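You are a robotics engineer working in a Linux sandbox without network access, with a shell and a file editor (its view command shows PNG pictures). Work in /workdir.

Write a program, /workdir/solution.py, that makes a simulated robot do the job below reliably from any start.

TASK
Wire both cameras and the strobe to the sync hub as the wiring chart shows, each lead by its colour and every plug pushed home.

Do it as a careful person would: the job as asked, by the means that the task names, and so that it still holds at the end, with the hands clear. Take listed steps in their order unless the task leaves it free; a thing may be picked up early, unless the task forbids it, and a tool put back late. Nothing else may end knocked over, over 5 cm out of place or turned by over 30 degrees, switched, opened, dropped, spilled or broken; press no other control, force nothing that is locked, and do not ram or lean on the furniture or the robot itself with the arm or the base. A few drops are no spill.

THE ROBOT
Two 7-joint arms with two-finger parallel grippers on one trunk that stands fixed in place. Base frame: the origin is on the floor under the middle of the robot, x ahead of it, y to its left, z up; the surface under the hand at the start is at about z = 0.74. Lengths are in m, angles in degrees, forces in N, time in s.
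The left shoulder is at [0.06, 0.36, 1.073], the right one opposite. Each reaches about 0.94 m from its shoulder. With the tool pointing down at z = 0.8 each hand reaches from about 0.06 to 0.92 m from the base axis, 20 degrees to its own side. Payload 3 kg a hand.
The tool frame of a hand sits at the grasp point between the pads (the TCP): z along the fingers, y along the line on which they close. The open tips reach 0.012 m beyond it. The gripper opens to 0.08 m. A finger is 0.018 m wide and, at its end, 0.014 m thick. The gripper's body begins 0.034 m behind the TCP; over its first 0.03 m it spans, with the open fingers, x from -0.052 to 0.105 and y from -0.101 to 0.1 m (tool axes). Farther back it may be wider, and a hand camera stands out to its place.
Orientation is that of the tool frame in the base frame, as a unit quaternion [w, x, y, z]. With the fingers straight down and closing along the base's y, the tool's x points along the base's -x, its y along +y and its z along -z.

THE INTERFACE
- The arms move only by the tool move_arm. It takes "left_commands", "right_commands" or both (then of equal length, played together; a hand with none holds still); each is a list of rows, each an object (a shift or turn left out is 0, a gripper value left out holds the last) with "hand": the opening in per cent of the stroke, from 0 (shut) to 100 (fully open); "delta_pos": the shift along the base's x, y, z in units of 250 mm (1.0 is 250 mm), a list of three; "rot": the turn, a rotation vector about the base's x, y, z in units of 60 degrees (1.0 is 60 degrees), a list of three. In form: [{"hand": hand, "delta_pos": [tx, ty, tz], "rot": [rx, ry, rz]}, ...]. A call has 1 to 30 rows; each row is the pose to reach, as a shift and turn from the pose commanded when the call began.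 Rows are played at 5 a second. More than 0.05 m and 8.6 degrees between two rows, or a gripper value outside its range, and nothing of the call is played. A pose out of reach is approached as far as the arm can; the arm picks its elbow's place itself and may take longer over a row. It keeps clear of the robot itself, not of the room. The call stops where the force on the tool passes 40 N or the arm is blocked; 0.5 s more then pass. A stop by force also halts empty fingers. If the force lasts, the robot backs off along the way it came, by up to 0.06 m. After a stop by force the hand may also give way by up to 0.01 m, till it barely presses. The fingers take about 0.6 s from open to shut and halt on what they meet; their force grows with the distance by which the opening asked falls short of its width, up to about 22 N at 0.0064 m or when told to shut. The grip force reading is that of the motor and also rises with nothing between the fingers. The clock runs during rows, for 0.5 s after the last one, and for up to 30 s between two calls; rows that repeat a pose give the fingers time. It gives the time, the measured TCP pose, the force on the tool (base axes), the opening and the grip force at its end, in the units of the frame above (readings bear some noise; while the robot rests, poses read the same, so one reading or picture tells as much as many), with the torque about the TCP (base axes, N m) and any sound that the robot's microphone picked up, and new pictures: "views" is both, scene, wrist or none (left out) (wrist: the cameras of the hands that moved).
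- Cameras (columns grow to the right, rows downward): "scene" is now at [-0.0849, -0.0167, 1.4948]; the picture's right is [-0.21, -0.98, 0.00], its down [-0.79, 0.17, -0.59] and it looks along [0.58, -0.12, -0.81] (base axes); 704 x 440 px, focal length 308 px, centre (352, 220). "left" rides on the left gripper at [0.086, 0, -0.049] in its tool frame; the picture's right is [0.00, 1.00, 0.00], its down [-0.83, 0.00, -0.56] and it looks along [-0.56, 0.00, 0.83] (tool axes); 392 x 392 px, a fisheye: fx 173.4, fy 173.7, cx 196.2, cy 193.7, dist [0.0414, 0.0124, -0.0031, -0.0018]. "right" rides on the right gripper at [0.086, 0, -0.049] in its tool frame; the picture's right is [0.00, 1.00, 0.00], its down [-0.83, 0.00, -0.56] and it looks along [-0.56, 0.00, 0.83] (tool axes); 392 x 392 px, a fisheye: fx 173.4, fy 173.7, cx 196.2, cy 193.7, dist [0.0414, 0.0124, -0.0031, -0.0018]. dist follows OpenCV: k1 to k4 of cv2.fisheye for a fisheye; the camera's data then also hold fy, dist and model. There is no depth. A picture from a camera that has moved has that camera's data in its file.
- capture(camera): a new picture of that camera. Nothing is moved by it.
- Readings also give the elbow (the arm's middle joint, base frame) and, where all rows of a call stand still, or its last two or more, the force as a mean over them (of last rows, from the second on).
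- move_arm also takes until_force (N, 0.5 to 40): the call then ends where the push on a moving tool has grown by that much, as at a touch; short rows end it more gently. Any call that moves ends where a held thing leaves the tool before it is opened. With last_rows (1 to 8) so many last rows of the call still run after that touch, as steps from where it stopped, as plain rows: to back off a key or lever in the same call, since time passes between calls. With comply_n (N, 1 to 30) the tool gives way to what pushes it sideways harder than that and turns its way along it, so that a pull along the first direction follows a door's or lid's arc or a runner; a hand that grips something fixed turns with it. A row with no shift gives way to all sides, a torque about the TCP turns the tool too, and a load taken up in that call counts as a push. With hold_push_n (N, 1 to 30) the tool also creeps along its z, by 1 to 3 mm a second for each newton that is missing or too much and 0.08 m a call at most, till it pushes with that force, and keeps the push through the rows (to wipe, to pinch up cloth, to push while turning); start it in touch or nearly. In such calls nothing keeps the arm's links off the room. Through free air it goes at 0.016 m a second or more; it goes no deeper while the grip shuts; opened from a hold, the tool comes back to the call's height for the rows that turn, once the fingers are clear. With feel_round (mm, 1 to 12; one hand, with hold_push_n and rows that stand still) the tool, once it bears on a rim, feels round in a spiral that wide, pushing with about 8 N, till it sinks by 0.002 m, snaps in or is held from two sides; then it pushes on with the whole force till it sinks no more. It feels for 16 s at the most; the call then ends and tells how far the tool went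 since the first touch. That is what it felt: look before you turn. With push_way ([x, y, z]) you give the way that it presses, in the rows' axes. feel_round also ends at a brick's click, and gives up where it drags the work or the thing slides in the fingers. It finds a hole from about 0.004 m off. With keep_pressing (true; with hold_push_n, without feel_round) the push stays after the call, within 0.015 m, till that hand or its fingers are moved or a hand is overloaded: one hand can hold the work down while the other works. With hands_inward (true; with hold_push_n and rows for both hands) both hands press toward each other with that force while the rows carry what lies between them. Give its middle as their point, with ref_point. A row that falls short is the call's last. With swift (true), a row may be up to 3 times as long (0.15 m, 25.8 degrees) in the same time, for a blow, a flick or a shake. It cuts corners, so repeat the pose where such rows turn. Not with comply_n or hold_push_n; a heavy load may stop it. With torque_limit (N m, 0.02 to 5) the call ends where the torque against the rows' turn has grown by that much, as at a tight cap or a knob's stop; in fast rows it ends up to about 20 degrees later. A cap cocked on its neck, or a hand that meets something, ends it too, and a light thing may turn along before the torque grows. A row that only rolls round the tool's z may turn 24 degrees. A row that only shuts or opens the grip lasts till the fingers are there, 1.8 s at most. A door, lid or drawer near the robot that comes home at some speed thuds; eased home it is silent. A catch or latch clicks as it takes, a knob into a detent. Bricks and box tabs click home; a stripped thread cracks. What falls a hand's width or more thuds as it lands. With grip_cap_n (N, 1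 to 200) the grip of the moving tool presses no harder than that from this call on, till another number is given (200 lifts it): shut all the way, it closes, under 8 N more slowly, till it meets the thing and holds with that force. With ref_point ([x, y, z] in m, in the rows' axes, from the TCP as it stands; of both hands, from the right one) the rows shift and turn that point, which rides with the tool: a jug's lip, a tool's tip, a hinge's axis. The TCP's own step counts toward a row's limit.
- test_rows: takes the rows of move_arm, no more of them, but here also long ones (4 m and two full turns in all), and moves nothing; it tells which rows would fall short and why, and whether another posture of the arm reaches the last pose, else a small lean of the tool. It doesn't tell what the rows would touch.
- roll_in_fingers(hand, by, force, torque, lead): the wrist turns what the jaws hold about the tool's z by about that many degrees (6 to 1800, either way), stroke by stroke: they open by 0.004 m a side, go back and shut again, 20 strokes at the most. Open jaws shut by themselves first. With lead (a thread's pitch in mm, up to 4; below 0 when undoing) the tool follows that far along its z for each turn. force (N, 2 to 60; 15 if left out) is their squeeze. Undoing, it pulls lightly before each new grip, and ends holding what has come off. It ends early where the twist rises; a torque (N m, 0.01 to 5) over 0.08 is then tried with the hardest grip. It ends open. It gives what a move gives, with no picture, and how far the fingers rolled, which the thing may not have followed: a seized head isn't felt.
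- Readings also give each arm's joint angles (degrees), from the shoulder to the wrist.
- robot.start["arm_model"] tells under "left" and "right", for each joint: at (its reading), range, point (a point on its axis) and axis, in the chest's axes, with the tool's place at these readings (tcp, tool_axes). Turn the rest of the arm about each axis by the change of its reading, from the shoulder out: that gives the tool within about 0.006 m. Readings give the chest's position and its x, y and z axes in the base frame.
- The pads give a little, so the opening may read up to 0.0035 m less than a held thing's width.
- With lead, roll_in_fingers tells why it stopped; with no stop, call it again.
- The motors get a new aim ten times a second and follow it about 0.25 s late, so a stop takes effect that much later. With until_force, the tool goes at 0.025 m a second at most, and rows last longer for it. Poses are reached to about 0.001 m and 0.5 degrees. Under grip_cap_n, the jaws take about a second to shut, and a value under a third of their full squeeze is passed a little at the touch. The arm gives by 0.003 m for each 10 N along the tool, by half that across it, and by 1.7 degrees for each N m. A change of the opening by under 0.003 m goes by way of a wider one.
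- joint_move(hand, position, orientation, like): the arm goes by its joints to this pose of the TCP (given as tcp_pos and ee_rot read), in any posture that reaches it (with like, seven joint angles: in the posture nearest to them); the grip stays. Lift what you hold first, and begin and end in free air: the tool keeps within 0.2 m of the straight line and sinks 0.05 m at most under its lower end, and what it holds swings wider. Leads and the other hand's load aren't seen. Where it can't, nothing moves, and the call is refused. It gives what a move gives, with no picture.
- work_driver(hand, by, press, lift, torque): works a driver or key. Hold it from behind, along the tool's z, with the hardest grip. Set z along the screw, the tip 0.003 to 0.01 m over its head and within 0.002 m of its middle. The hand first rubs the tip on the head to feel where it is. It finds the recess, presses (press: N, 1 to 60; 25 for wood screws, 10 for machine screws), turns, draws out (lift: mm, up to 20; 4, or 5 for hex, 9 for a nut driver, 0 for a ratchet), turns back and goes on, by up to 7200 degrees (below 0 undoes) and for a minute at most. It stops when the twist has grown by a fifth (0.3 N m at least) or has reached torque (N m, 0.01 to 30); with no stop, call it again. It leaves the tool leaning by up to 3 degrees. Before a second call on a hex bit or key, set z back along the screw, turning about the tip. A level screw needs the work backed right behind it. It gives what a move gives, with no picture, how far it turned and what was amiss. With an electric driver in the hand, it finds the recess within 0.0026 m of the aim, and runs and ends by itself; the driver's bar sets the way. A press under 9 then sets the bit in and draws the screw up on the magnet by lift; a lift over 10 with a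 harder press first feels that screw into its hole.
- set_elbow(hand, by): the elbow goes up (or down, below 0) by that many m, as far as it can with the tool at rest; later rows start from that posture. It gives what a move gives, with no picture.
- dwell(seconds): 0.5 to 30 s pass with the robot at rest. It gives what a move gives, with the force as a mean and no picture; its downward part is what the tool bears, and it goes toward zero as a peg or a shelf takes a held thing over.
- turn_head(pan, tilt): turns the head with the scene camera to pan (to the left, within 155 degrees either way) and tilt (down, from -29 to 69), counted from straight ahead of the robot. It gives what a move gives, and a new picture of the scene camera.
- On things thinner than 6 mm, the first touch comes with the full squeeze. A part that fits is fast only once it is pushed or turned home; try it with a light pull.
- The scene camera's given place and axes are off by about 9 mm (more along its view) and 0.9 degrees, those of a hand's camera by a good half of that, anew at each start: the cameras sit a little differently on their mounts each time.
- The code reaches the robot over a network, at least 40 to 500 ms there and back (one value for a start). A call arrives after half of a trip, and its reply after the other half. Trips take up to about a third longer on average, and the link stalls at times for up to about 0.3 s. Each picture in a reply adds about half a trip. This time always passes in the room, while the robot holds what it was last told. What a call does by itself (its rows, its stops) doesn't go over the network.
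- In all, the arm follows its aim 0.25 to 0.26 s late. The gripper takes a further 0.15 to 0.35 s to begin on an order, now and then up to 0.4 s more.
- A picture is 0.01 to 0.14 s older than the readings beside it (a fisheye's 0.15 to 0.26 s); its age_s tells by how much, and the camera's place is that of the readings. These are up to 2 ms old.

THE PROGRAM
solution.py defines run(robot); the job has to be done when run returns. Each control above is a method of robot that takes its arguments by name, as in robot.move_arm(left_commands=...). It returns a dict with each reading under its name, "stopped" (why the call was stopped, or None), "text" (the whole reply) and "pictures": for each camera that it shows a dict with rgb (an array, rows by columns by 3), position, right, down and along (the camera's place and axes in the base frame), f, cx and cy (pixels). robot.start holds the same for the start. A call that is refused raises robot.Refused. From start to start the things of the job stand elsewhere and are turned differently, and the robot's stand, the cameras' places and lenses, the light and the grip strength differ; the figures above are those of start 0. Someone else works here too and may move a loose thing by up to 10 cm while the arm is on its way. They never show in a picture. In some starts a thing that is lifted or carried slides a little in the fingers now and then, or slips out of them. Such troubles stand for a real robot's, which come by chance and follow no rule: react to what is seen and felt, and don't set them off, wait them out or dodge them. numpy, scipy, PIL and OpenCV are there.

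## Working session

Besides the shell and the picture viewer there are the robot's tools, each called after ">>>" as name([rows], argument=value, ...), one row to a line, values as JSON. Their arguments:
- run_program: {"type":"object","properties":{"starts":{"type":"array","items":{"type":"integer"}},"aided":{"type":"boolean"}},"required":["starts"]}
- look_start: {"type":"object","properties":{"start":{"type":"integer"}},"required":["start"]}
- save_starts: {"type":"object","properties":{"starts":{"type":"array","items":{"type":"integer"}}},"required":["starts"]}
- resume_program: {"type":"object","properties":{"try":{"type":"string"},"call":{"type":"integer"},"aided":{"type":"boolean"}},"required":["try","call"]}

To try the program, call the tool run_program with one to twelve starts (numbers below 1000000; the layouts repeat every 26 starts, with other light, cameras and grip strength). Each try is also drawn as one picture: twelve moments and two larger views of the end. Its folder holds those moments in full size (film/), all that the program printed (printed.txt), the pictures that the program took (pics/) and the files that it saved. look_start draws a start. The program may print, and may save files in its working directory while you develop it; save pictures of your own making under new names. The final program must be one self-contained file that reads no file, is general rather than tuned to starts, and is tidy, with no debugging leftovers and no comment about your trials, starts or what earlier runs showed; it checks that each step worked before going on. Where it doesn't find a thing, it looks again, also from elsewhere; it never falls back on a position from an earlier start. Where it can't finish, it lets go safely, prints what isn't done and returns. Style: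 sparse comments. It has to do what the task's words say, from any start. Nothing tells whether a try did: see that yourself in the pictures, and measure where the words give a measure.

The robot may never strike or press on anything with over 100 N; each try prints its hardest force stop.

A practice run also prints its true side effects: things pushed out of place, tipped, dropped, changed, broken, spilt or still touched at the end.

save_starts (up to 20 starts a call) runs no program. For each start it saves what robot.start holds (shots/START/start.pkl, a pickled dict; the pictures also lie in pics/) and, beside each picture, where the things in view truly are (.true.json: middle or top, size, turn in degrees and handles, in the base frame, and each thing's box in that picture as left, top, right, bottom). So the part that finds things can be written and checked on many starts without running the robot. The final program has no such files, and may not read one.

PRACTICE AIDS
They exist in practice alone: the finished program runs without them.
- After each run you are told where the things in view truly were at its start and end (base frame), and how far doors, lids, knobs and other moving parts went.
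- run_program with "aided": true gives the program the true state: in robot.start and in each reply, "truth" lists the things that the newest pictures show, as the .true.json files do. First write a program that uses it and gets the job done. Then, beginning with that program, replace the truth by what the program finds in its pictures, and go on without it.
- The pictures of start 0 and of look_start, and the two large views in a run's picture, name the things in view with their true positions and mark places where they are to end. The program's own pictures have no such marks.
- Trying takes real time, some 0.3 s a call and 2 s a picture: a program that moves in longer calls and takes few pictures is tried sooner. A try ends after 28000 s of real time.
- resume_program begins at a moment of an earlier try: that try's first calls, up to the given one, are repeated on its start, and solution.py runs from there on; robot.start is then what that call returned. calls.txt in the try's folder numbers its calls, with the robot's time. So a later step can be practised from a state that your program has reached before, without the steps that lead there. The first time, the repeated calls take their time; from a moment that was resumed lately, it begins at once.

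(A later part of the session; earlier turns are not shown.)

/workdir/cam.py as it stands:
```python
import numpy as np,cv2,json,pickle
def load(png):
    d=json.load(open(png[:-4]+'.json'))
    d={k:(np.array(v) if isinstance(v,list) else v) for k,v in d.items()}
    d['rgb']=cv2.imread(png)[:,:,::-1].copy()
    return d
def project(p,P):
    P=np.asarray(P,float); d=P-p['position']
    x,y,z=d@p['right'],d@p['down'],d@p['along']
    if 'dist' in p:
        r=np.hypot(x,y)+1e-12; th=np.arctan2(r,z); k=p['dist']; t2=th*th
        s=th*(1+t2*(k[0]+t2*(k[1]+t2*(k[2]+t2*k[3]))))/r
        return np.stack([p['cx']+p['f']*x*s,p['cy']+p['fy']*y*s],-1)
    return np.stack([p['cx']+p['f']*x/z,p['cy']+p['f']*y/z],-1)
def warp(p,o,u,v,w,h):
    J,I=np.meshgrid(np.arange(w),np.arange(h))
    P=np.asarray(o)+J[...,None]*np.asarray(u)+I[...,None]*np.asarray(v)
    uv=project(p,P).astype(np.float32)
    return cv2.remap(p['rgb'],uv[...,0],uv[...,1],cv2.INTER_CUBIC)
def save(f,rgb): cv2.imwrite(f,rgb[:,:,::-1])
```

View /workdir/v/top0.png

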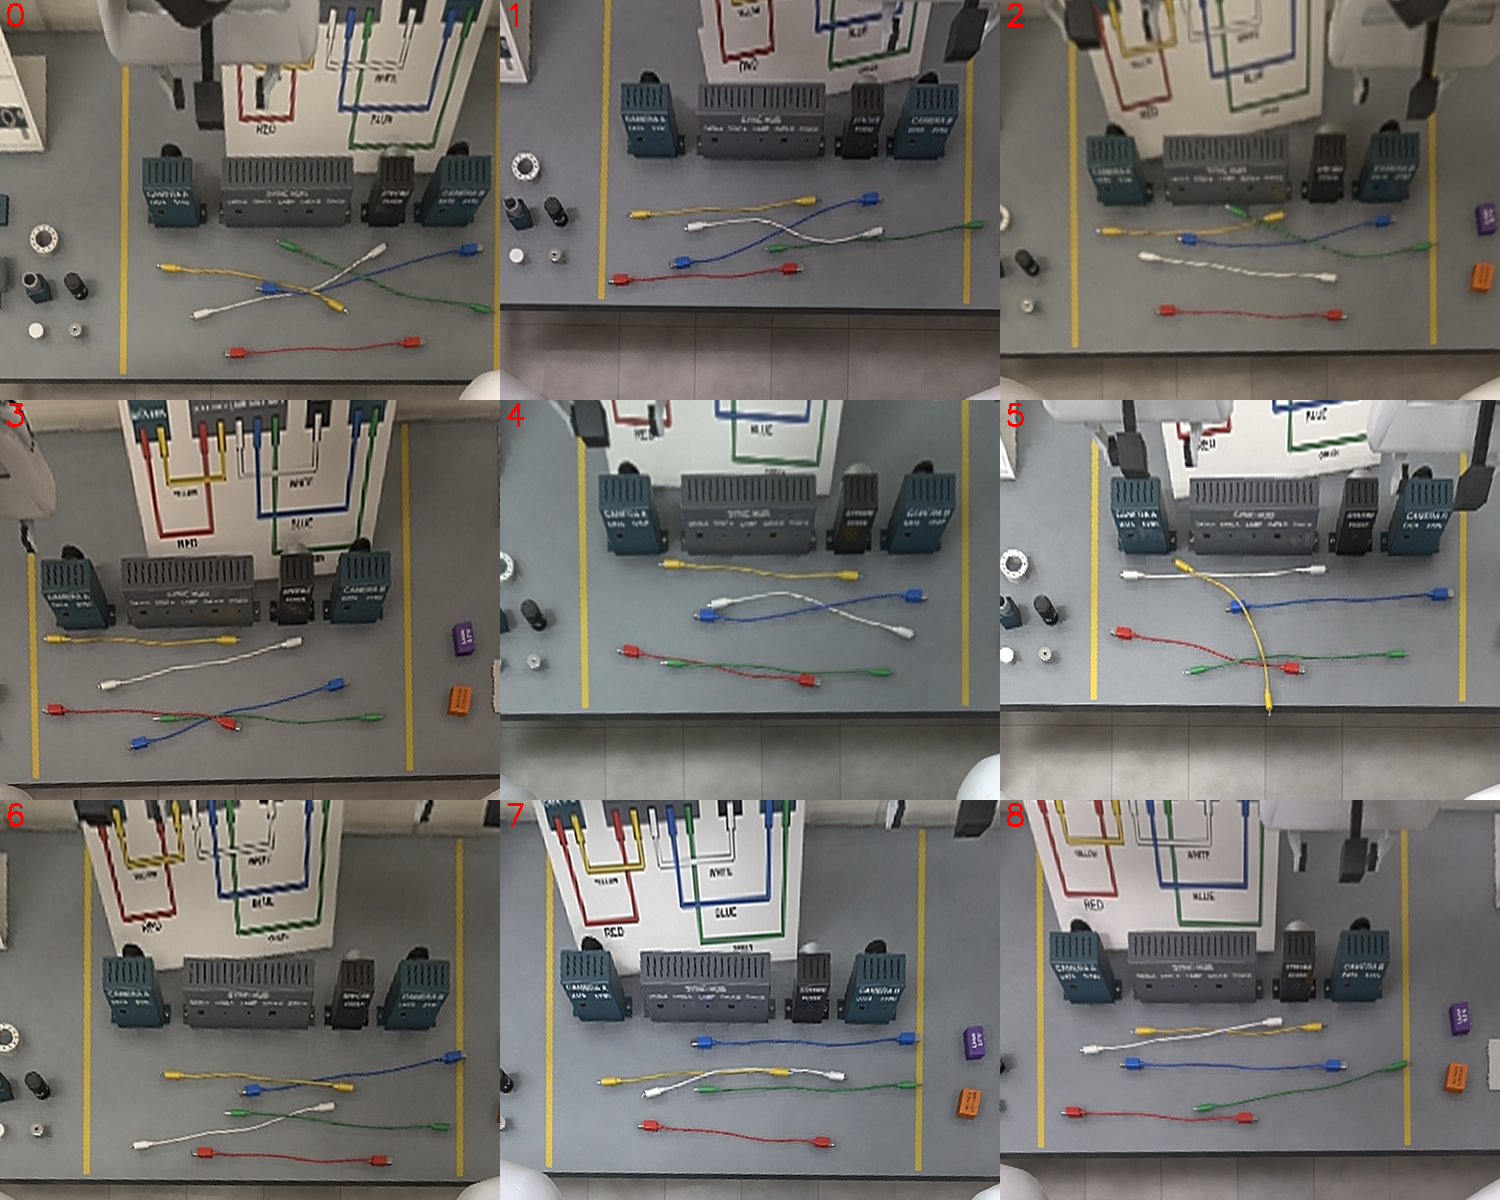

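View /workdir/v/top1.png

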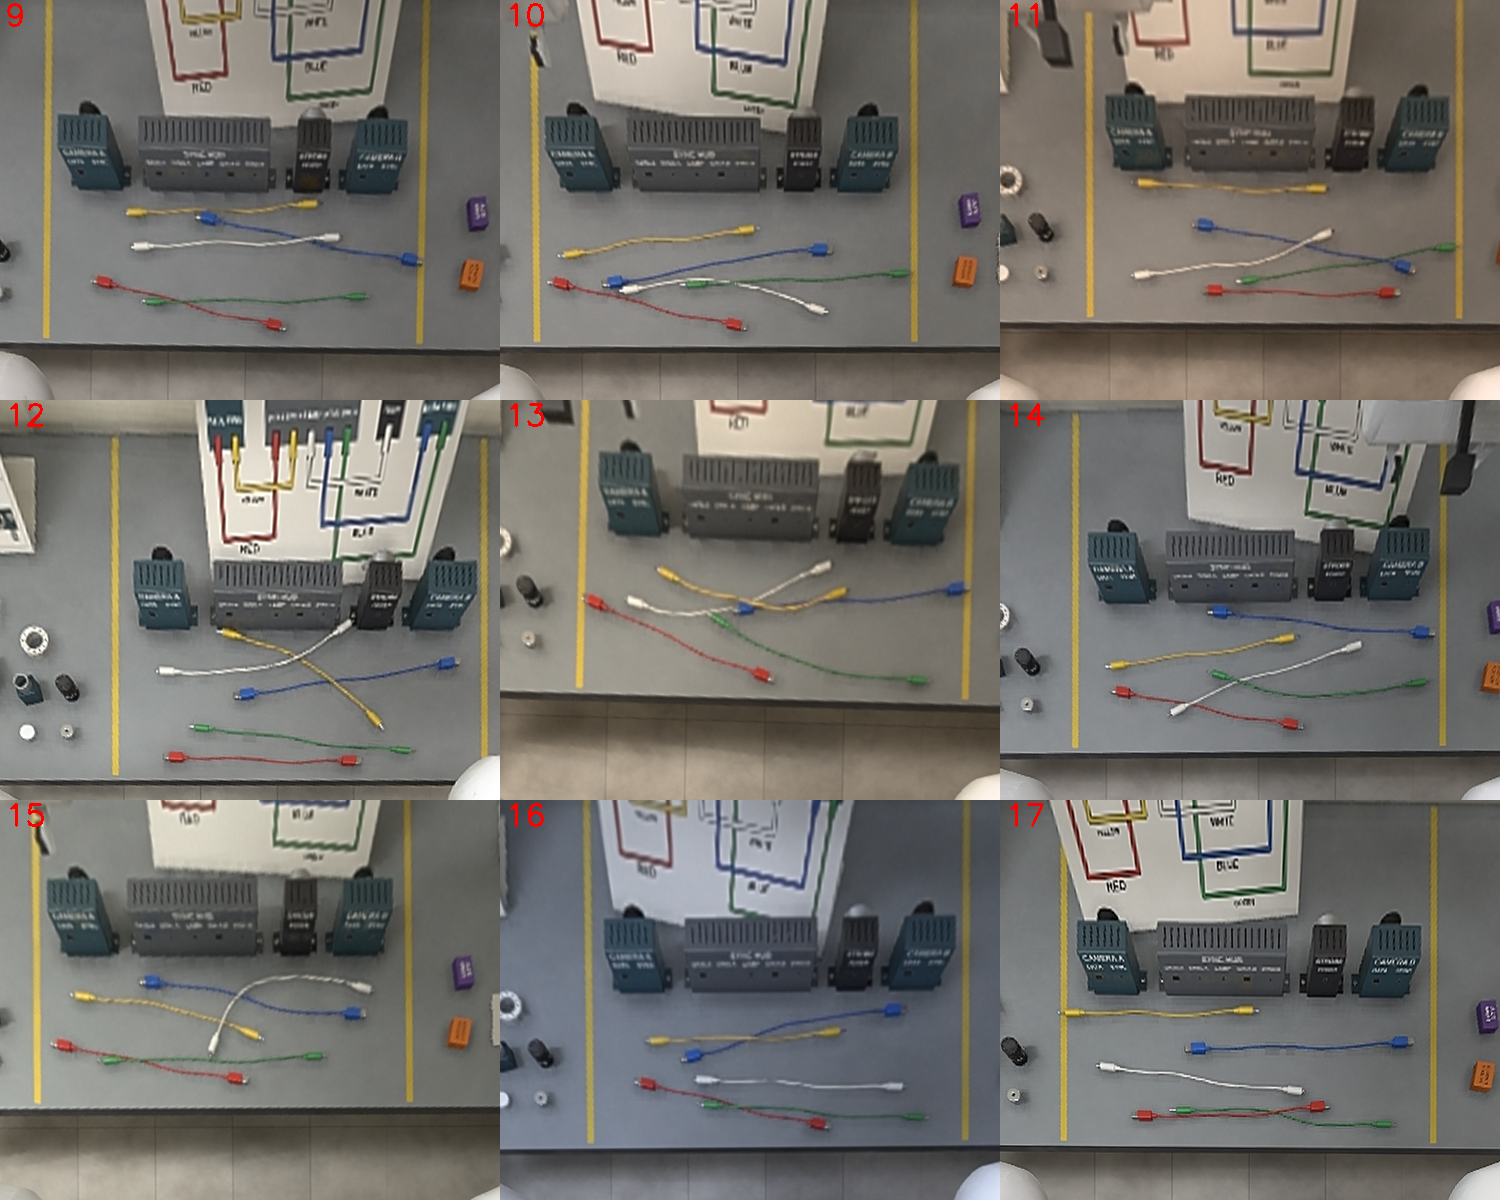

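View /workdir/v/top2.png

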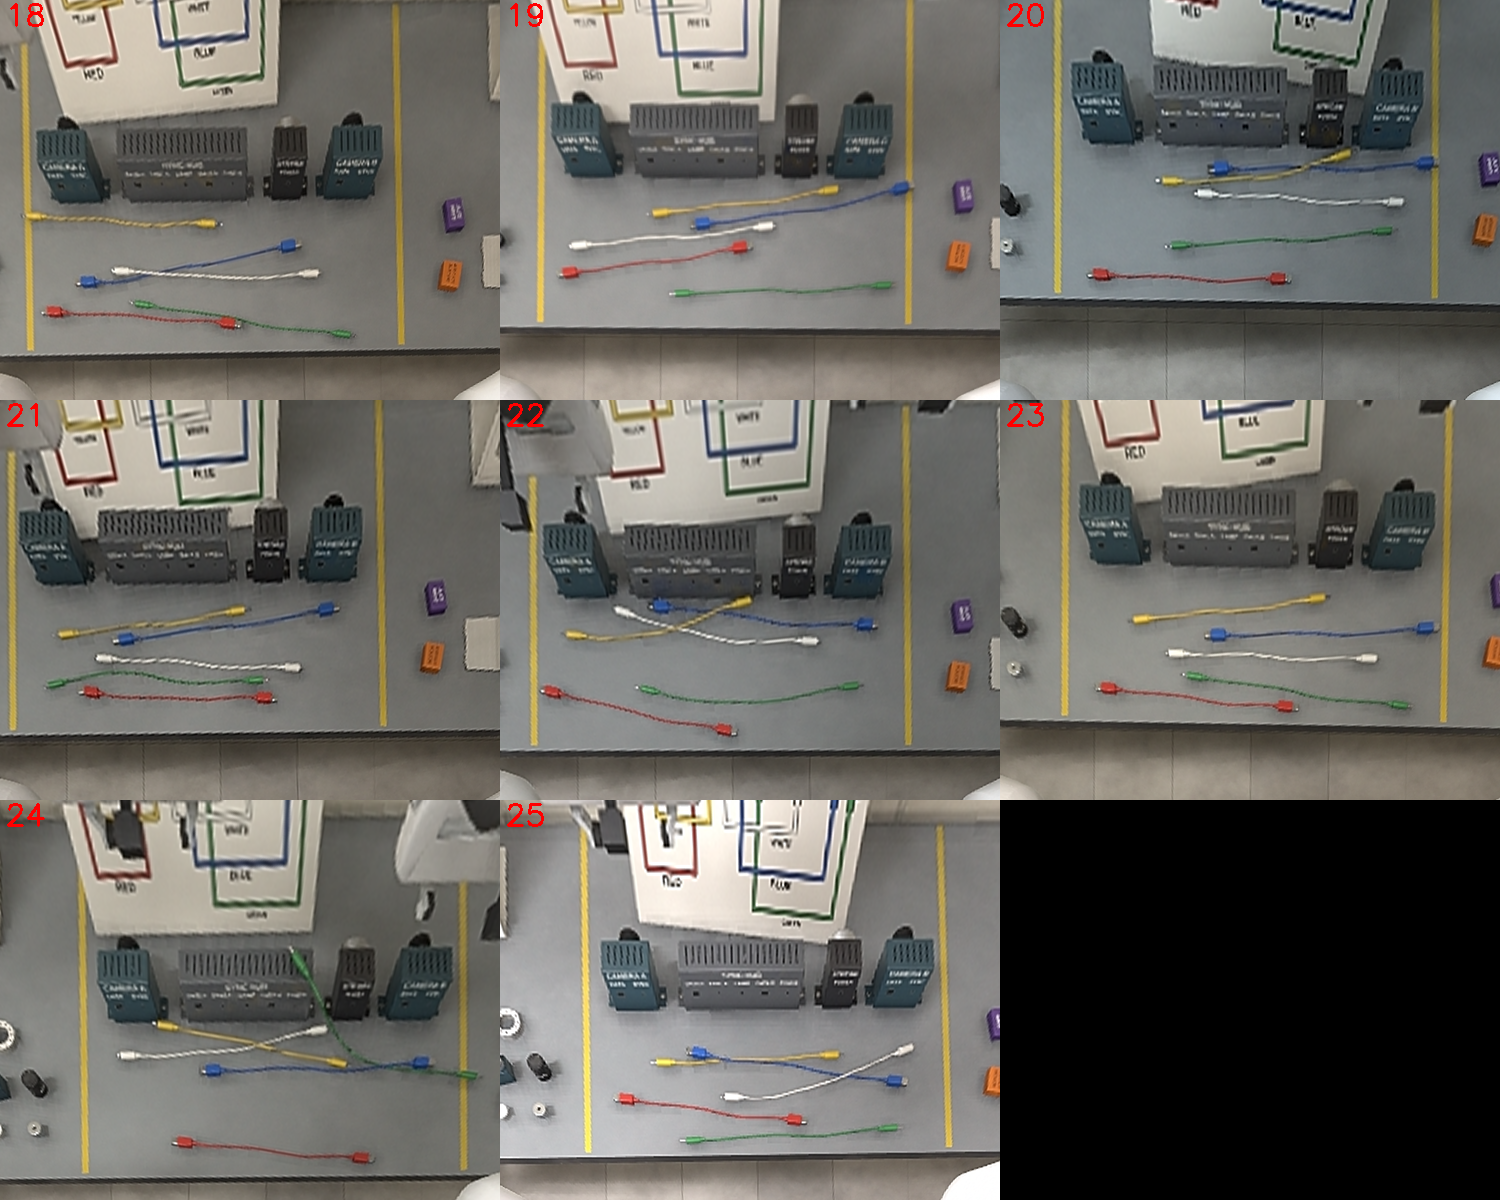

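```bash
cd /workdir; cat > explib.py <<'E'
import numpy as np, cv2, time, pickle
from scipy.spatial.transform import Rotation as Rot
DOWN=np.diag([-1.,1.,-1.])
def tool(yaw=0,tilt=0,roll=0):
    return Rot.from_euler('ZYX',[yaw,-tilt,roll],degrees=True).as_matrix()@DOWN
def quat(q): return Rot.from_quat([q[1],q[2],q[3],q[0]]).as_matrix()
class B:
    def __init__(s,robot):
        s.r=robot; s.last=robot.start; s.log=[]
        s.cmd={h:s.pose(h) for h in ('left','right')}
        s.grip={h:s.last[h+'_opening']/0.0008 for h in ('left','right')}
    def pose(s,h): return np.array(s.last[h+'_tcp_pos']),quat(s.last[h+'_ee_rot'])
    def go(s,h,p=None,R=None,grip=None,step=0.04,hold=0,**kw):
        p0,R0=s.cmd[h]
        p=p0 if p is None else np.array(p,float); R=R0 if R is None else R
        rv=Rot.from_matrix(R@R0.T).as_rotvec()
        n=max(1,int(np.ceil(max(np.linalg.norm(p-p0)/step,np.degrees(np.linalg.norm(rv))/8))))
        if grip is not None: s.grip[h]=grip
        rows=[dict(hand=float(min(100,s.grip[h])),delta_pos=list((p-p0)*min(i,n)/n/.25),rot=list(np.degrees(rv)*min(i,n)/n/60)) for i in range(1,n+1+hold)]
        s.last=s.r.move_arm(**{h+'_commands':rows},**kw)
        s.cmd[h]=(p,R) if not s.last['stopped'] else s.pose(h)
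        if s.last['stopped']: print('STOP',s.last['stopped'])
        return s.last
    def cap(s,c):
        r=s.r.capture(camera=c)
        s.log.append({k:v for k,v in r.items()})
        return r
    def dump(s): pickle.dump(s.log,open('log.pkl','wb'))
E
cat explib.py > solution.py; cat >> solution.py <<'E'
def run(robot):
    import os; print(os.getcwd())
    b=B(robot)
    b.go('left',[0.45,0.5,1.05])
    b.go('right',[0.45,-0.5,1.05])
    r=b.cap('scene'); print(r.keys())
    for y in (-0.39,-0.27,-0.14,-0.02):
        r=b.go('right',[0.52,y,0.87],tool(0,25),hold=2); print(r['text'])
        b.cap('right')
    r=b.go('right',[0.52,-0.08,0.83],tool(0,25),hold=2); b.cap('right')
    b.go('right',[0.45,-0.3,0.9],tool(0,0))
    r=b.go('right',[0.316,-0.305,0.80],tool(-90,0),hold=2); b.cap('right'); print(r['text'])
    r=b.go('right',[0.316,-0.305,0.77],tool(-90,0),hold=2); b.cap('right')
    r=b.go('right',[0.316,-0.305,0.80],tool(0,0),hold=2); b.cap('right')
    b.go('left',[0.45,0.2,0.9],tool(0,0))
    r=b.go('left',[0.52,0.16,0.87],tool(0,25),hold=2); b.cap('left')
    r=b.go('left',[0.464,0.179,0.80],tool(0,0),hold=2); b.cap('left')
    r=b.go('left',[0.371,0.112,0.80],tool(0,0),hold=2); b.cap('left')
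    r=b.go('left',[0.35,0.0,0.87],tool(-70,20),hold=2); b.cap('left')
    b.dump()
E
```

```text
(no output)
```

>>> run_program(starts=[0], aided=true)

```text
start 0: the program ran to its end; ended at 38 s after 29 calls; force stops 0; side effects: none; picture: runs/004_start0/film.png
truly, at the start (base frame, m): red lead middle [0.305, -0.132, 0.743]; red plug middle [0.294, 0.041, 0.747], turned 4.0 degrees; red plug middle [0.316, -0.305, 0.747], turned -176.0 degrees; green lead middle [0.434, -0.247, 0.744]; green plug middle [0.507, -0.057, 0.746], turned -22.0 degrees; green plug middle [0.382, -0.443, 0.746], turned 165.0 degrees; white lead middle [0.421, -0.067, 0.744]; white plug middle [0.371, 0.112, 0.746], turned 16.0 degrees; white plug middle [0.496, -0.236, 0.747], turned -147.0 degrees; blue lead middle [0.451, -0.217, 0.743]; blue plug middle [0.421, -0.02, 0.747], turned -9.0 degrees; blue plug middle [0.497, -0.415, 0.747], turned -174.0 degrees; yellow lead middle [0.441, 0.007, 0.744]; yellow plug middle [0.464, 0.179, 0.746], turned -6.0 degrees; yellow plug middle [0.387, -0.157, 0.746], turned 151.0 degrees; wiring chart middle [0.749, -0.148, 0.873], turned -90.0 degrees
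truly, at the end (base frame, m): red lead middle [0.306, -0.133, 0.743]; red plug middle [0.294, 0.04, 0.747], turned 4.0 degrees; red plug middle [0.319, -0.306, 0.747], turned -177.0 degrees; green lead middle [0.434, -0.247, 0.744]; green plug middle [0.507, -0.057, 0.746], turned -22.0 degrees; green plug middle [0.382, -0.443, 0.746], turned 165.0 degrees; white lead middle [0.421, -0.067, 0.744]; white plug middle [0.371, 0.112, 0.746], turned 16.0 degrees; white plug middle [0.496, -0.236, 0.747], turned -147.0 degrees; blue lead middle [0.451, -0.217, 0.743]; blue plug middle [0.421, -0.02, 0.747], turned -9.0 degrees; blue plug middle [0.497, -0.415, 0.747], turned -174.0 degrees; yellow lead middle [0.441, 0.007, 0.744]; yellow plug middle [0.464, 0.179, 0.746], turned -6.0 degrees; yellow plug middle [0.387, -0.157, 0.746], turned 151.0 degrees; motion logger middle [0.385, -0.57, 0.748], turned -10.0 degrees
ce: [-0.1, 0.3, 0.9]
left_mean force: [-0.23, -0.1, -0.2]
left_torque: [0.01, -0.04, 0.02]
left_opening: 0.0798
left_finger_force: 0.1
left_joint angles: [11.4, -24.9, -29.5, 144.4, -14.1, 58.4, -8.2]
left_elbow: [0.0011, 0.4127, 1.3906]
right_tcp_pos: [0.5197, -0.1391, 0.871]
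right_ee_rot: [0.216, -0.001, 0.976, -0.001]
right_force: [1.1, -0.3, -0.3]
right_mean force: [0.26, 0.42, 0.2]
right_torque: [-0.03, 0.0, 0.02]
right_opening: 0.08
right_finger_force: 0.0
right_joint angles: [25.0, 24.0, 16.0, 123.2, 119.9, -25.3, -87.8]
right_elbow: [0.2294, -0.254, 1.3294]
right joints allow a turn about the tool's z of: [240.0, -130.0]
chest position: [-0.0, 0.0001, 1.0729]
chest axes: [[1.0, 0.0, 0.0], [0.0, 1.0, 0.0], [0.0, 0.0, 1.0]]
head pan, tilt: [-11.9, 53.8]
clock: 13.9
left_tcp_pos: [0.4506, 0.4989, 1.0502]
left_ee_rot: [0.0, -0.001, 1.0, 0.0]
left_force: [0.0, -0.2, -0.9]
left_mean force: [-0.12, 0.1, 0.01]
left_torque: [0.01, 0.0, 0.0]
left_opening: 0.0798
left_finger_force: 0.0
left_joint angles: [11.4, -25.0, -29.5, 144.4, -14.1, 58.5, -8.2]
left_elbow: [0.0011, 0.4127, 1.3906]
right_tcp_pos: [0.5202, -0.0203, 0.8706]
right_ee_rot: [0.216, -0.001, 0.976, -0.001]
right_force: [-0.7, -0.7, -0.2]
right_mean force: [-0.5, 0.6, -0.3]
right_torque: [0.04, 0.0, 0.0]
right_opening: 0.08
right_finger_force: 0.1
right_joint angles: [45.0, 35.3, 3.1, 100.4, 141.1, -32.9, -101.7]
right_elbow: [0.234, -0.179, 1.284]
right joints allow a turn about the tool's z of: [240.0, -110.0]
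chest position: [-0.0, 0.0001, 1.0729]
chest axes: [[1.0, 0.0001, 0.0], [-0.0001, 1.0, 0.0], [0.0, 0.0, 1.0]]
head pan, tilt: [-11.9, 53.8]
clock: 20.9
left_tcp_pos: [0.4507, 0.4987, 1.0501]
left_ee_rot: [0.0, 0.0, 1.0, 0.0]
left_force: [-0.3, 0.0, 0.3]
left_mean force: [-0.18, -0.03, 0.15]
left_torque: [-0.01, 0.0, -0.01]
left_opening: 0.0798
left_finger_force: 0.0
left_joint angles: [11.4, -25.0, -29.4, 144.4, -14.1, 58.5, -8.2]
left_elbow: [0.0011, 0.4127, 1.3906]
right_tcp_pos: [0.3342, -0.2459, 0.78]
right_ee_rot: [0.046, 0.707, 0.705, -0.043]
right_force: [0.3, -0.5, -0.2]
right_mean force: [0.36, -0.06, -0.25]
right_torque: [0.07, 0.0, -0.02]
right_opening: 0.08
right_finger_force: 0.0
right_joint angles: [22.9, 24.8, 12.1, 141.4, 147.8, -21.2, -25.0]
right_elbow: [0.2437, -0.2636, 1.326]
right joints allow a turn about the tool's z of: [160.0, -220.0]
chest position: [-0.0, 0.0, 1.0729]
chest axes: [[1.0, 0.0, 0.0], [0.0, 1.0, 0.0], [0.0, 0.0, 1.0]]
head pan, tilt: [-11.9, 53.8]
```

```bash
cd /workdir; ls -R runs/004_start0; cat runs/004_start0/calls.txt; grep -n "STOP\|dict_keys\|right_joint\|right_tcp" runs/004_start0/printed.txt; head -3 runs/004_start0/printed.txt
```

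```text
runs/004_start0:
calls.txt
film
film.png
log.pkl
pics
printed.txt
solution.py

runs/004_start0/film:
00_0s.png
01_5s.png
02_5s.png
03_6s.png
04_12s.png
05_18s.png
06_18s.png
07_26s.png
08_31s.png
09_38s.png
10_38s.png
11_38s.png

runs/004_start0/pics:
000_left.json
000_left.png
000_right.json
000_right.png
000_scene.json
000_scene.png
004_scene.json
004_scene.png
006_right.json
006_right.png
008_right.json
008_right.png
011_right.json
011_right.png
013_right.json
013_right.png
015_right.json
015_right.png
019_right.json
019_right.png
021_right.json
021_right.png
024_right.json
024_right.png
028_left.json
028_left.png
030_left.json
030_left.png
032_left.json
032_left.png
035_left.json
035_left.png
1 3.8 s move_arm
2 5.4 s move_arm
3 5.5 s capture
4 8.3 s move_arm
5 8.4 s capture
6 10.2 s move_arm
7 10.3 s capture
8 12.2 s move_arm
9 12.3 s capture
10 13.9 s move_arm
11 14.1 s capture
12 15.5 s move_arm
13 15.6 s capture
14 17.5 s move_arm
15 20.9 s move_arm
16 21.0 s capture
17 22.3 s move_arm
18 22.4 s capture
19 25.9 s move_arm
20 26.0 s capture
21 29.2 s move_arm
22 31.0 s move_arm
23 31.1 s capture
24 33.0 s move_arm
25 33.1 s capture
26 34.8 s move_arm
27 34.9 s capture
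28 38.0 s move_arm
29 38.0 s capture
2:dict_keys(['stopped', 'text', 'taken', 'truth', 'pictures'])
13:right_tcp_pos: [0.5196, -0.3893, 0.8706]
20:right_joint angles: [-0.8, 10.1, 9.8, 145.2, 93.7, -5.2, -86.4]
36:right_tcp_pos: [0.5195, -0.2696, 0.8704]
43:right_joint angles: [18.0, 14.7, 7.9, 137.4, 112.1, -13.4, -90.0]
59:right_tcp_pos: [0.5197, -0.1391, 0.871]
66:right_joint angles: [25.0, 24.0, 16.0, 123.2, 119.9, -25.3, -87.8]
82:right_tcp_pos: [0.5202, -0.0203, 0.8706]
89:right_joint angles: [45.0, 35.3, 3.1, 100.4, 141.1, -32.9, -101.7]
105:right_tcp_pos: [0.3342, -0.2459, 0.78]
112:right_joint angles: [22.9, 24.8, 12.1, 141.4, 147.8, -21.2, -25.0]
/workdir/runs/004_start0
dict_keys(['stopped', 'text', 'taken', 'truth', 'pictures'])
clock: 8.3
```

View /workdir/runs/004_start0/film.png

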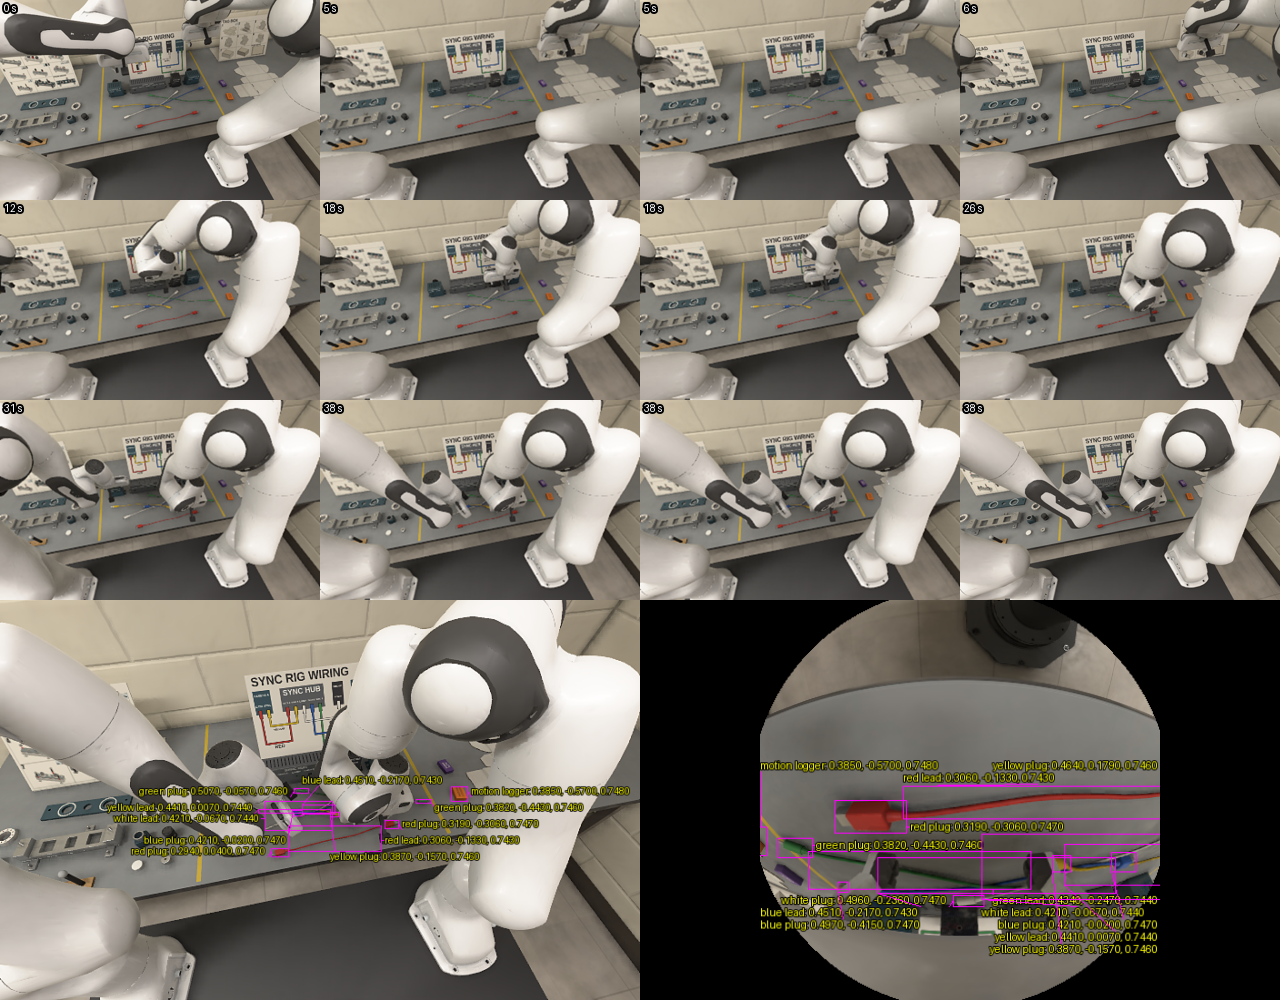

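```bash
cd /workdir; cat > mont.py <<'E'
import sys,cv2,numpy as np
# mont.py out cols scale files...   hand pictures are turned upright
out,cols,s=sys.argv[1],int(sys.argv[2]),float(sys.argv[3])
ims=[]
for f in sys.argv[4:]:
    im=cv2.imread(f)
    if im.shape[:2]==(392,392): im=im[::-1,::-1]
    im=cv2.resize(im,None,fx=s,fy=s,interpolation=cv2.INTER_CUBIC if s>1 else cv2.INTER_AREA)
    cv2.putText(im,f.split('/')[-1][:-4],(3,14),0,.5,(0,255,255),1)
    ims.append(im)
H=max(i.shape[0] for i in ims);W=max(i.shape[1] for i in ims)
ims=[cv2.copyMakeBorder(i,0,H-i.shape[0],0,W-i.shape[1],0) for i in ims]
while len(ims)%cols: ims.append(ims[0]*0)
cv2.imwrite(out,np.vstack([np.hstack(ims[i:i+cols]) for i in range(0,len(ims),cols)]))
E
cd runs/004_start0/pics; python3 /workdir/mont.py /workdir/v/a.png 2 2 006_right.png 008_right.png 011_right.png 015_right.png;  python3 /workdir/mont.py /workdir/v/b.png 2 2 021_right.png 028_left.png 030_left.png 032_left.png
```

```text
(no output)
```

View /workdir/v/a.png

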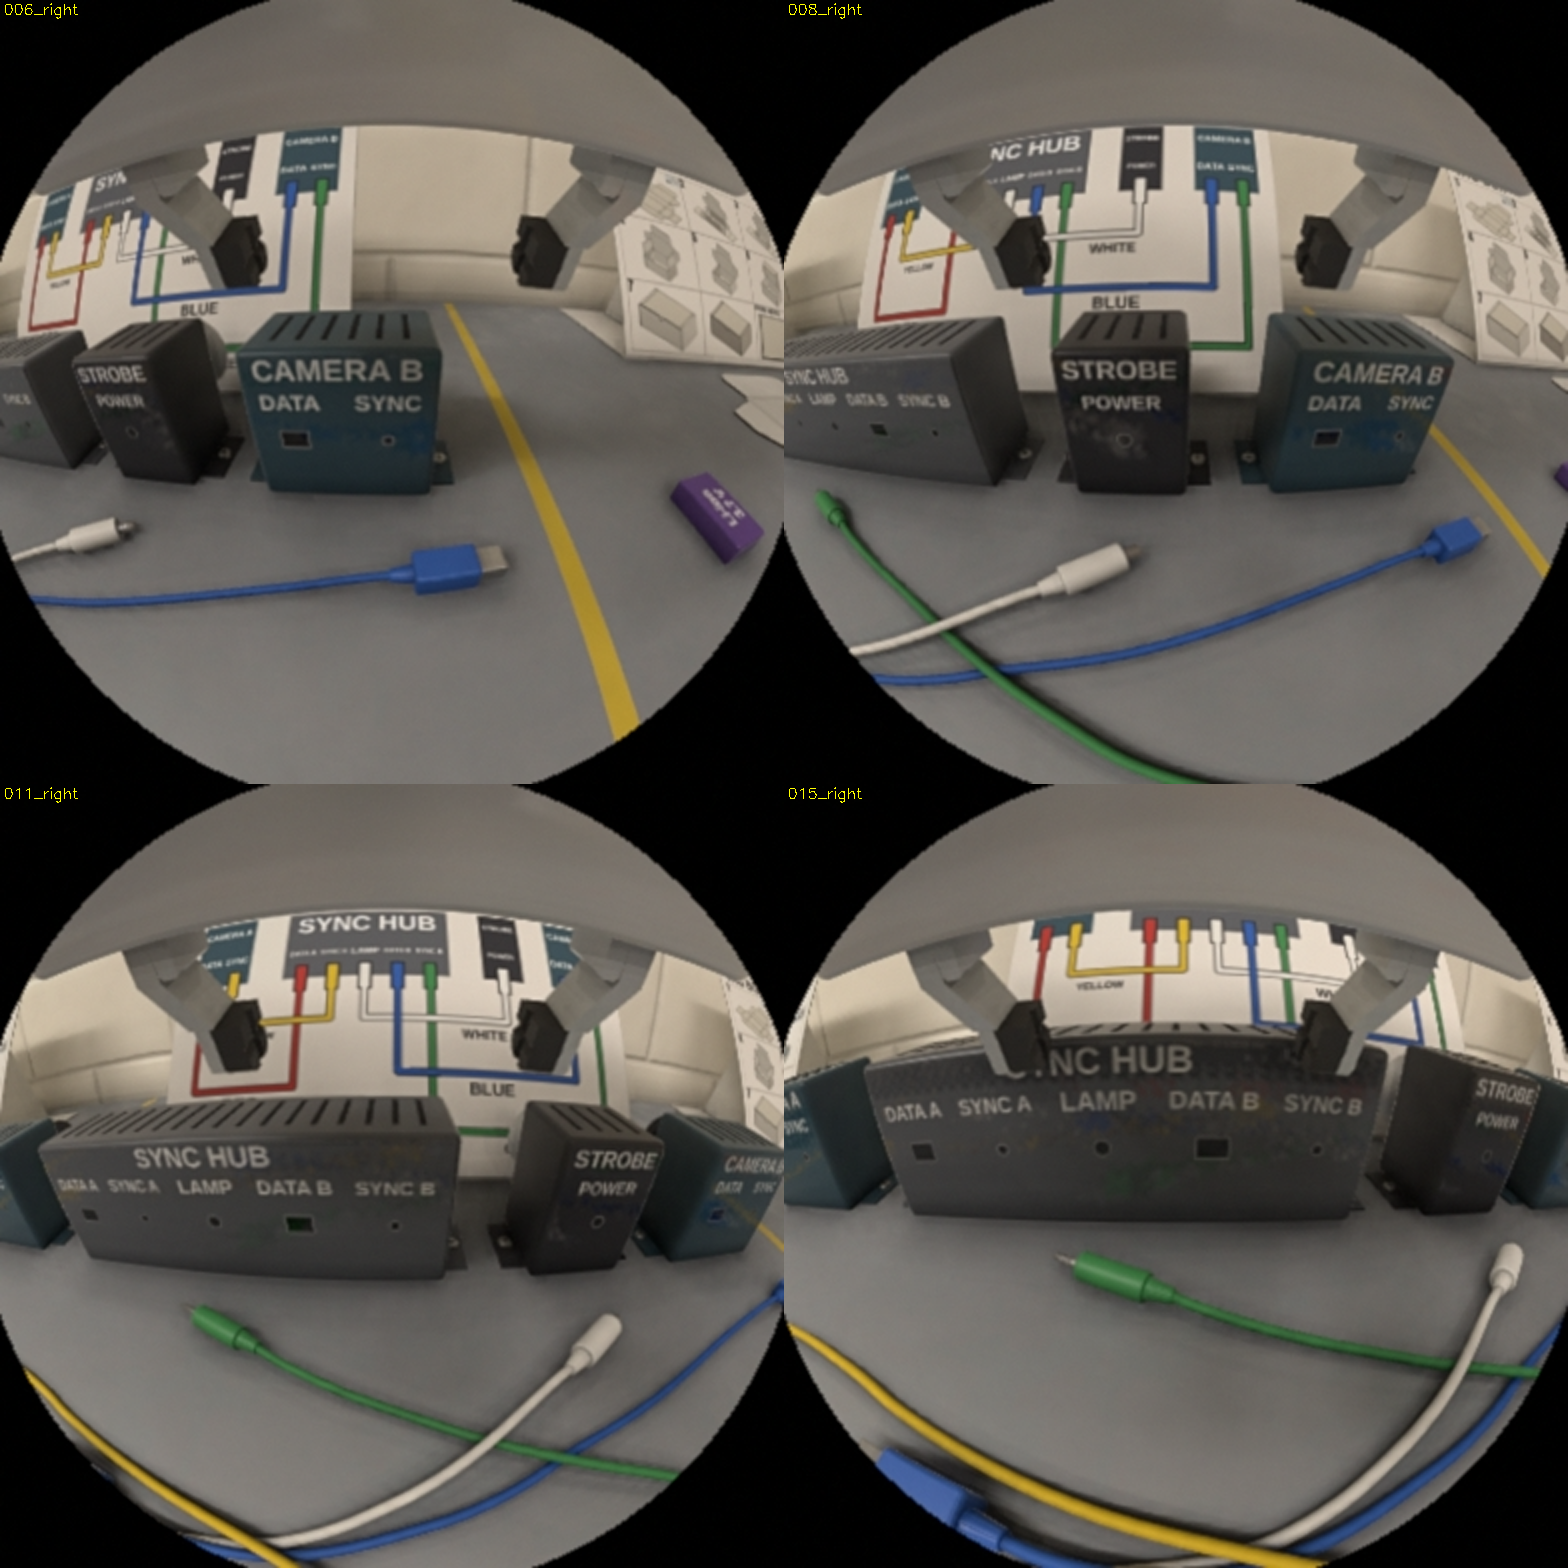

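View /workdir/v/b.png

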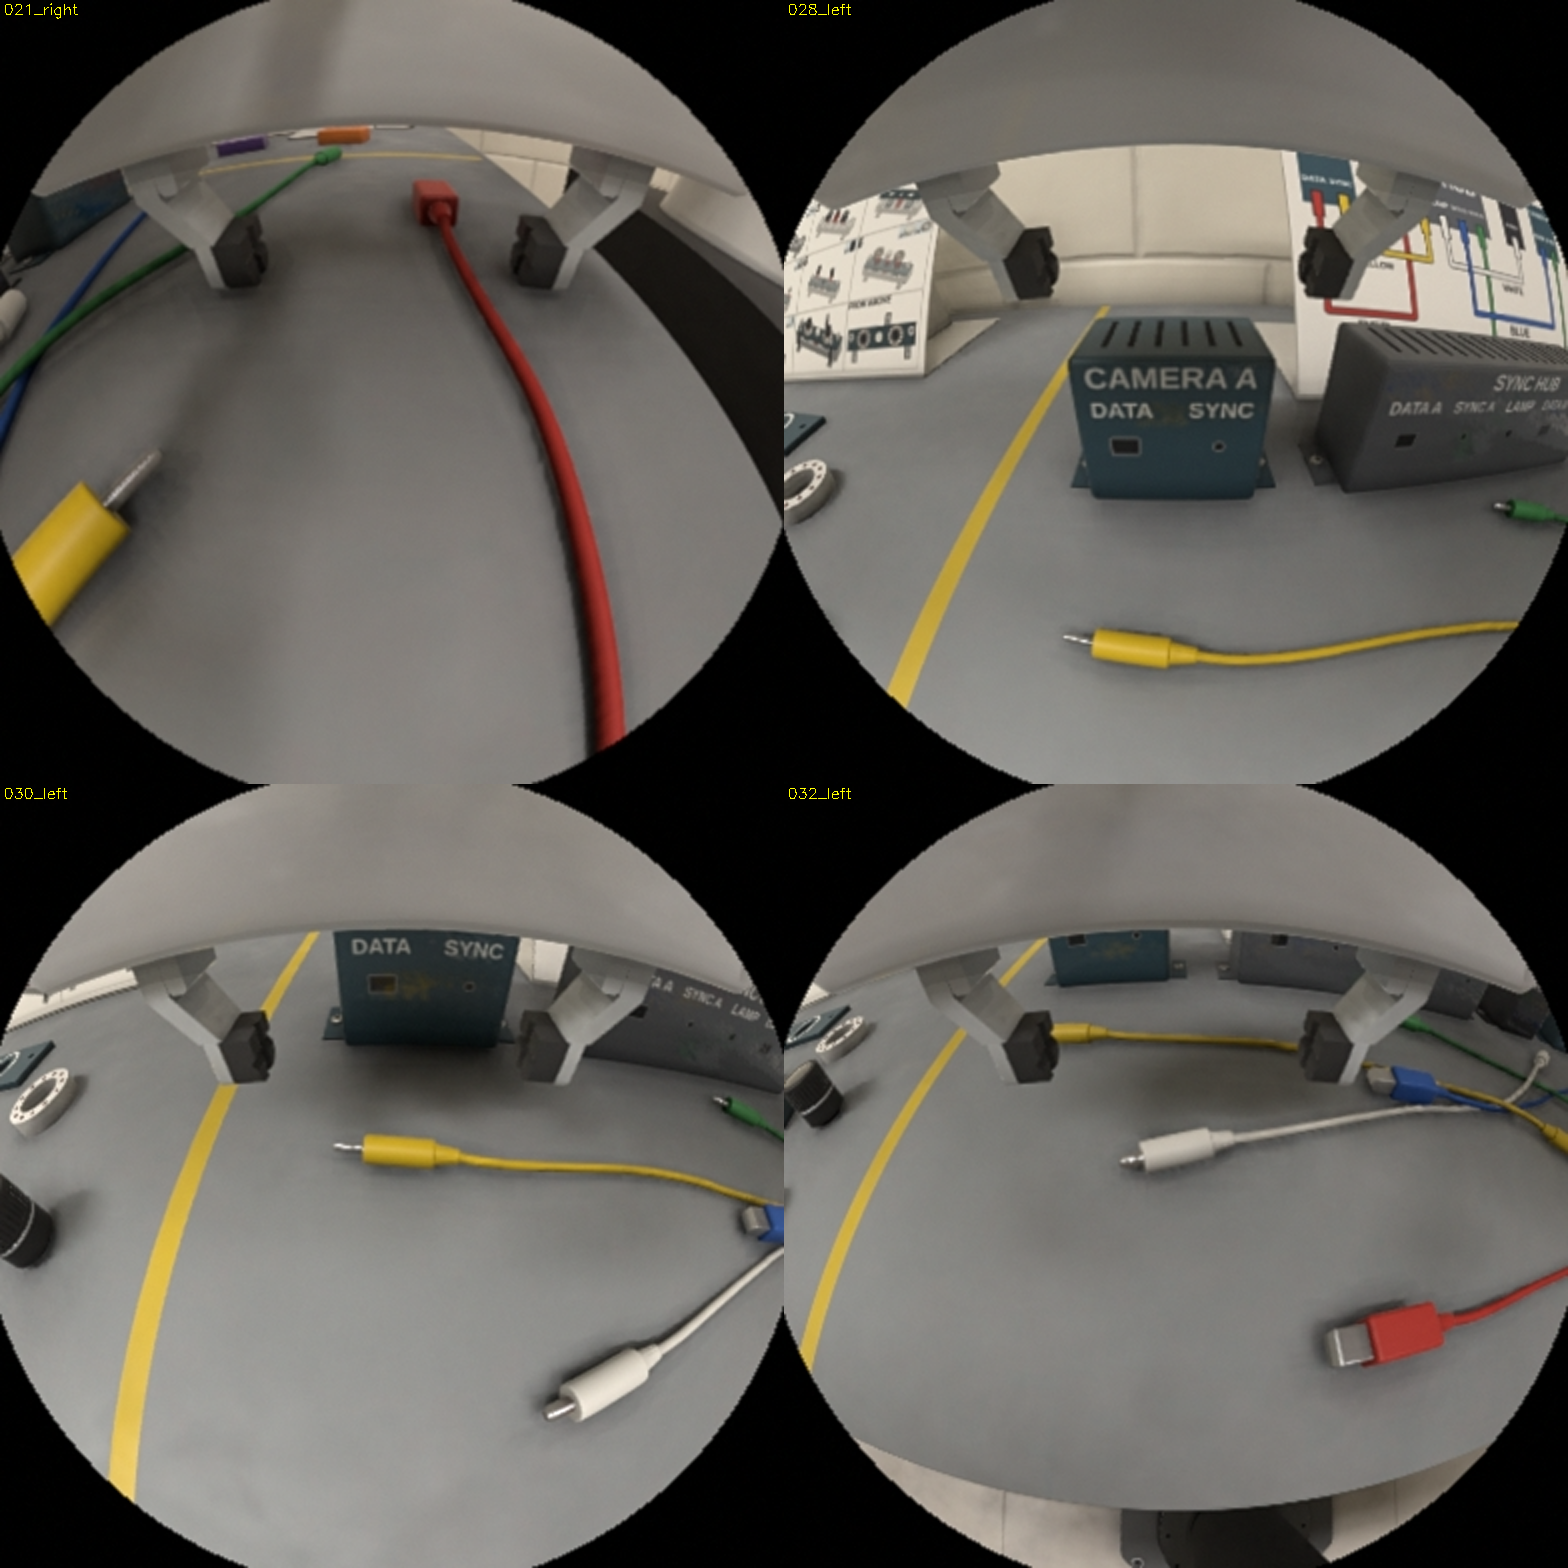

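```bash
cd /workdir; cat >> cam.py <<'E'
def rays(p,uv):
    uv=np.asarray(uv,float)
    if 'dist' in p:
        a=(uv[...,0]-p['cx'])/p['f']; b=(uv[...,1]-p['cy'])/p['fy']; rd=np.hypot(a,b)+1e-12; th=rd.copy(); k=p['dist']
        for _ in range(8):
            t2=th*th; th=rd/(1+t2*(k[0]+t2*(k[1]+t2*(k[2]+t2*k[3]))))
        s=np.sin(th)/rd; x,y,z=a*s,b*s,np.cos(th)
    else:
        x=(uv[...,0]-p['cx'])/p['f']; y=(uv[...,1]-p['cy'])/p['f']; z=np.ones_like(x)
    d=x[...,None]*p['right']+y[...,None]*p['down']+z[...,None]*p['along']
    return d/np.linalg.norm(d,axis=-1,keepdims=True)
def tri(obs):
    A=np.zeros((3,3));b=np.zeros(3)
    for p,uv in obs:
        d=rays(p,uv);M=np.eye(3)-np.outer(d,d);A+=M;b+=M@p['position']
    return np.linalg.solve(A,b)
E
python3 - <<'E'
from cam import *
D='runs/004_start0/pics/'
P={k:load(D+k+'.png') for k in ['006_right','008_right','011_right','013_right','015_right','028_left','030_left','021_right','032_left']}
def px(x,y): return np.array([391-((x%784)-.5)/2,391-((y%784)-.5)/2])
def T(n,*o): print(n,np.round(tri([(P[k],px(x,y)) for k,x,y in o]),4))
T('B data',('006_right',296,438),('008_right',1325,437),('011_right',715,1215))
T('B sync',('006_right',388,441),('008_right',1399,436))
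T('power',('006_right',133,433),('008_right',1124,439),('011_right',597,1222))
T('hub syncB',('008_right',935,432),('011_right',394,1225),('015_right',1316,1150))
T('hub dataB',('008_right',878,429),('011_right',299,1223),('015_right',1212,1147))
T('hub lamp',('008_right',835,426),('011_right',214,1221),('015_right',1102,1148))
T('hub syncA',('011_right',146,1218),('015_right',1002,1149))
T('hub dataA',('011_right',90,1214),('015_right',923,1151))
T('A data',('028_left',1125,446),('030_left',381,983),('032_left',1076,938))
T('A sync',('028_left',1219,446),('030_left',469,987))
T('B top front left',('006_right',240,348),('008_right',1288,348))
T('B top back left',('006_right',275,312),('008_right',1269,314))
ims=[warp(P[k],[0.556,0.25,0.85],[0,-.0005,0],[0,0,-.0005],1500,240) for k in ['006_right','008_right','011_right','013_right','015_right','028_left']]
save('v/a.png',np.vstack(ims))
E
```

```text
B data [ 0.5479 -0.3445  0.7783]
B sync [ 0.5462 -0.3884  0.7789]
power [ 0.5471 -0.247   0.7787]
hub syncB [ 0.5481 -0.1415  0.7787]
hub dataB [ 0.5478 -0.0964  0.7793]
hub lamp [ 0.5483 -0.0512  0.7788]
hub syncA [ 0.5492 -0.0056  0.778 ]
hub dataA [0.5475 0.0382 0.7794]
A data [0.5521 0.1834 0.7713]
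A sync [0.5547 0.1367 0.7695]
B top front left [ 0.5592 -0.3208  0.8207]
B top back left [ 0.6058 -0.3237  0.8221]
```

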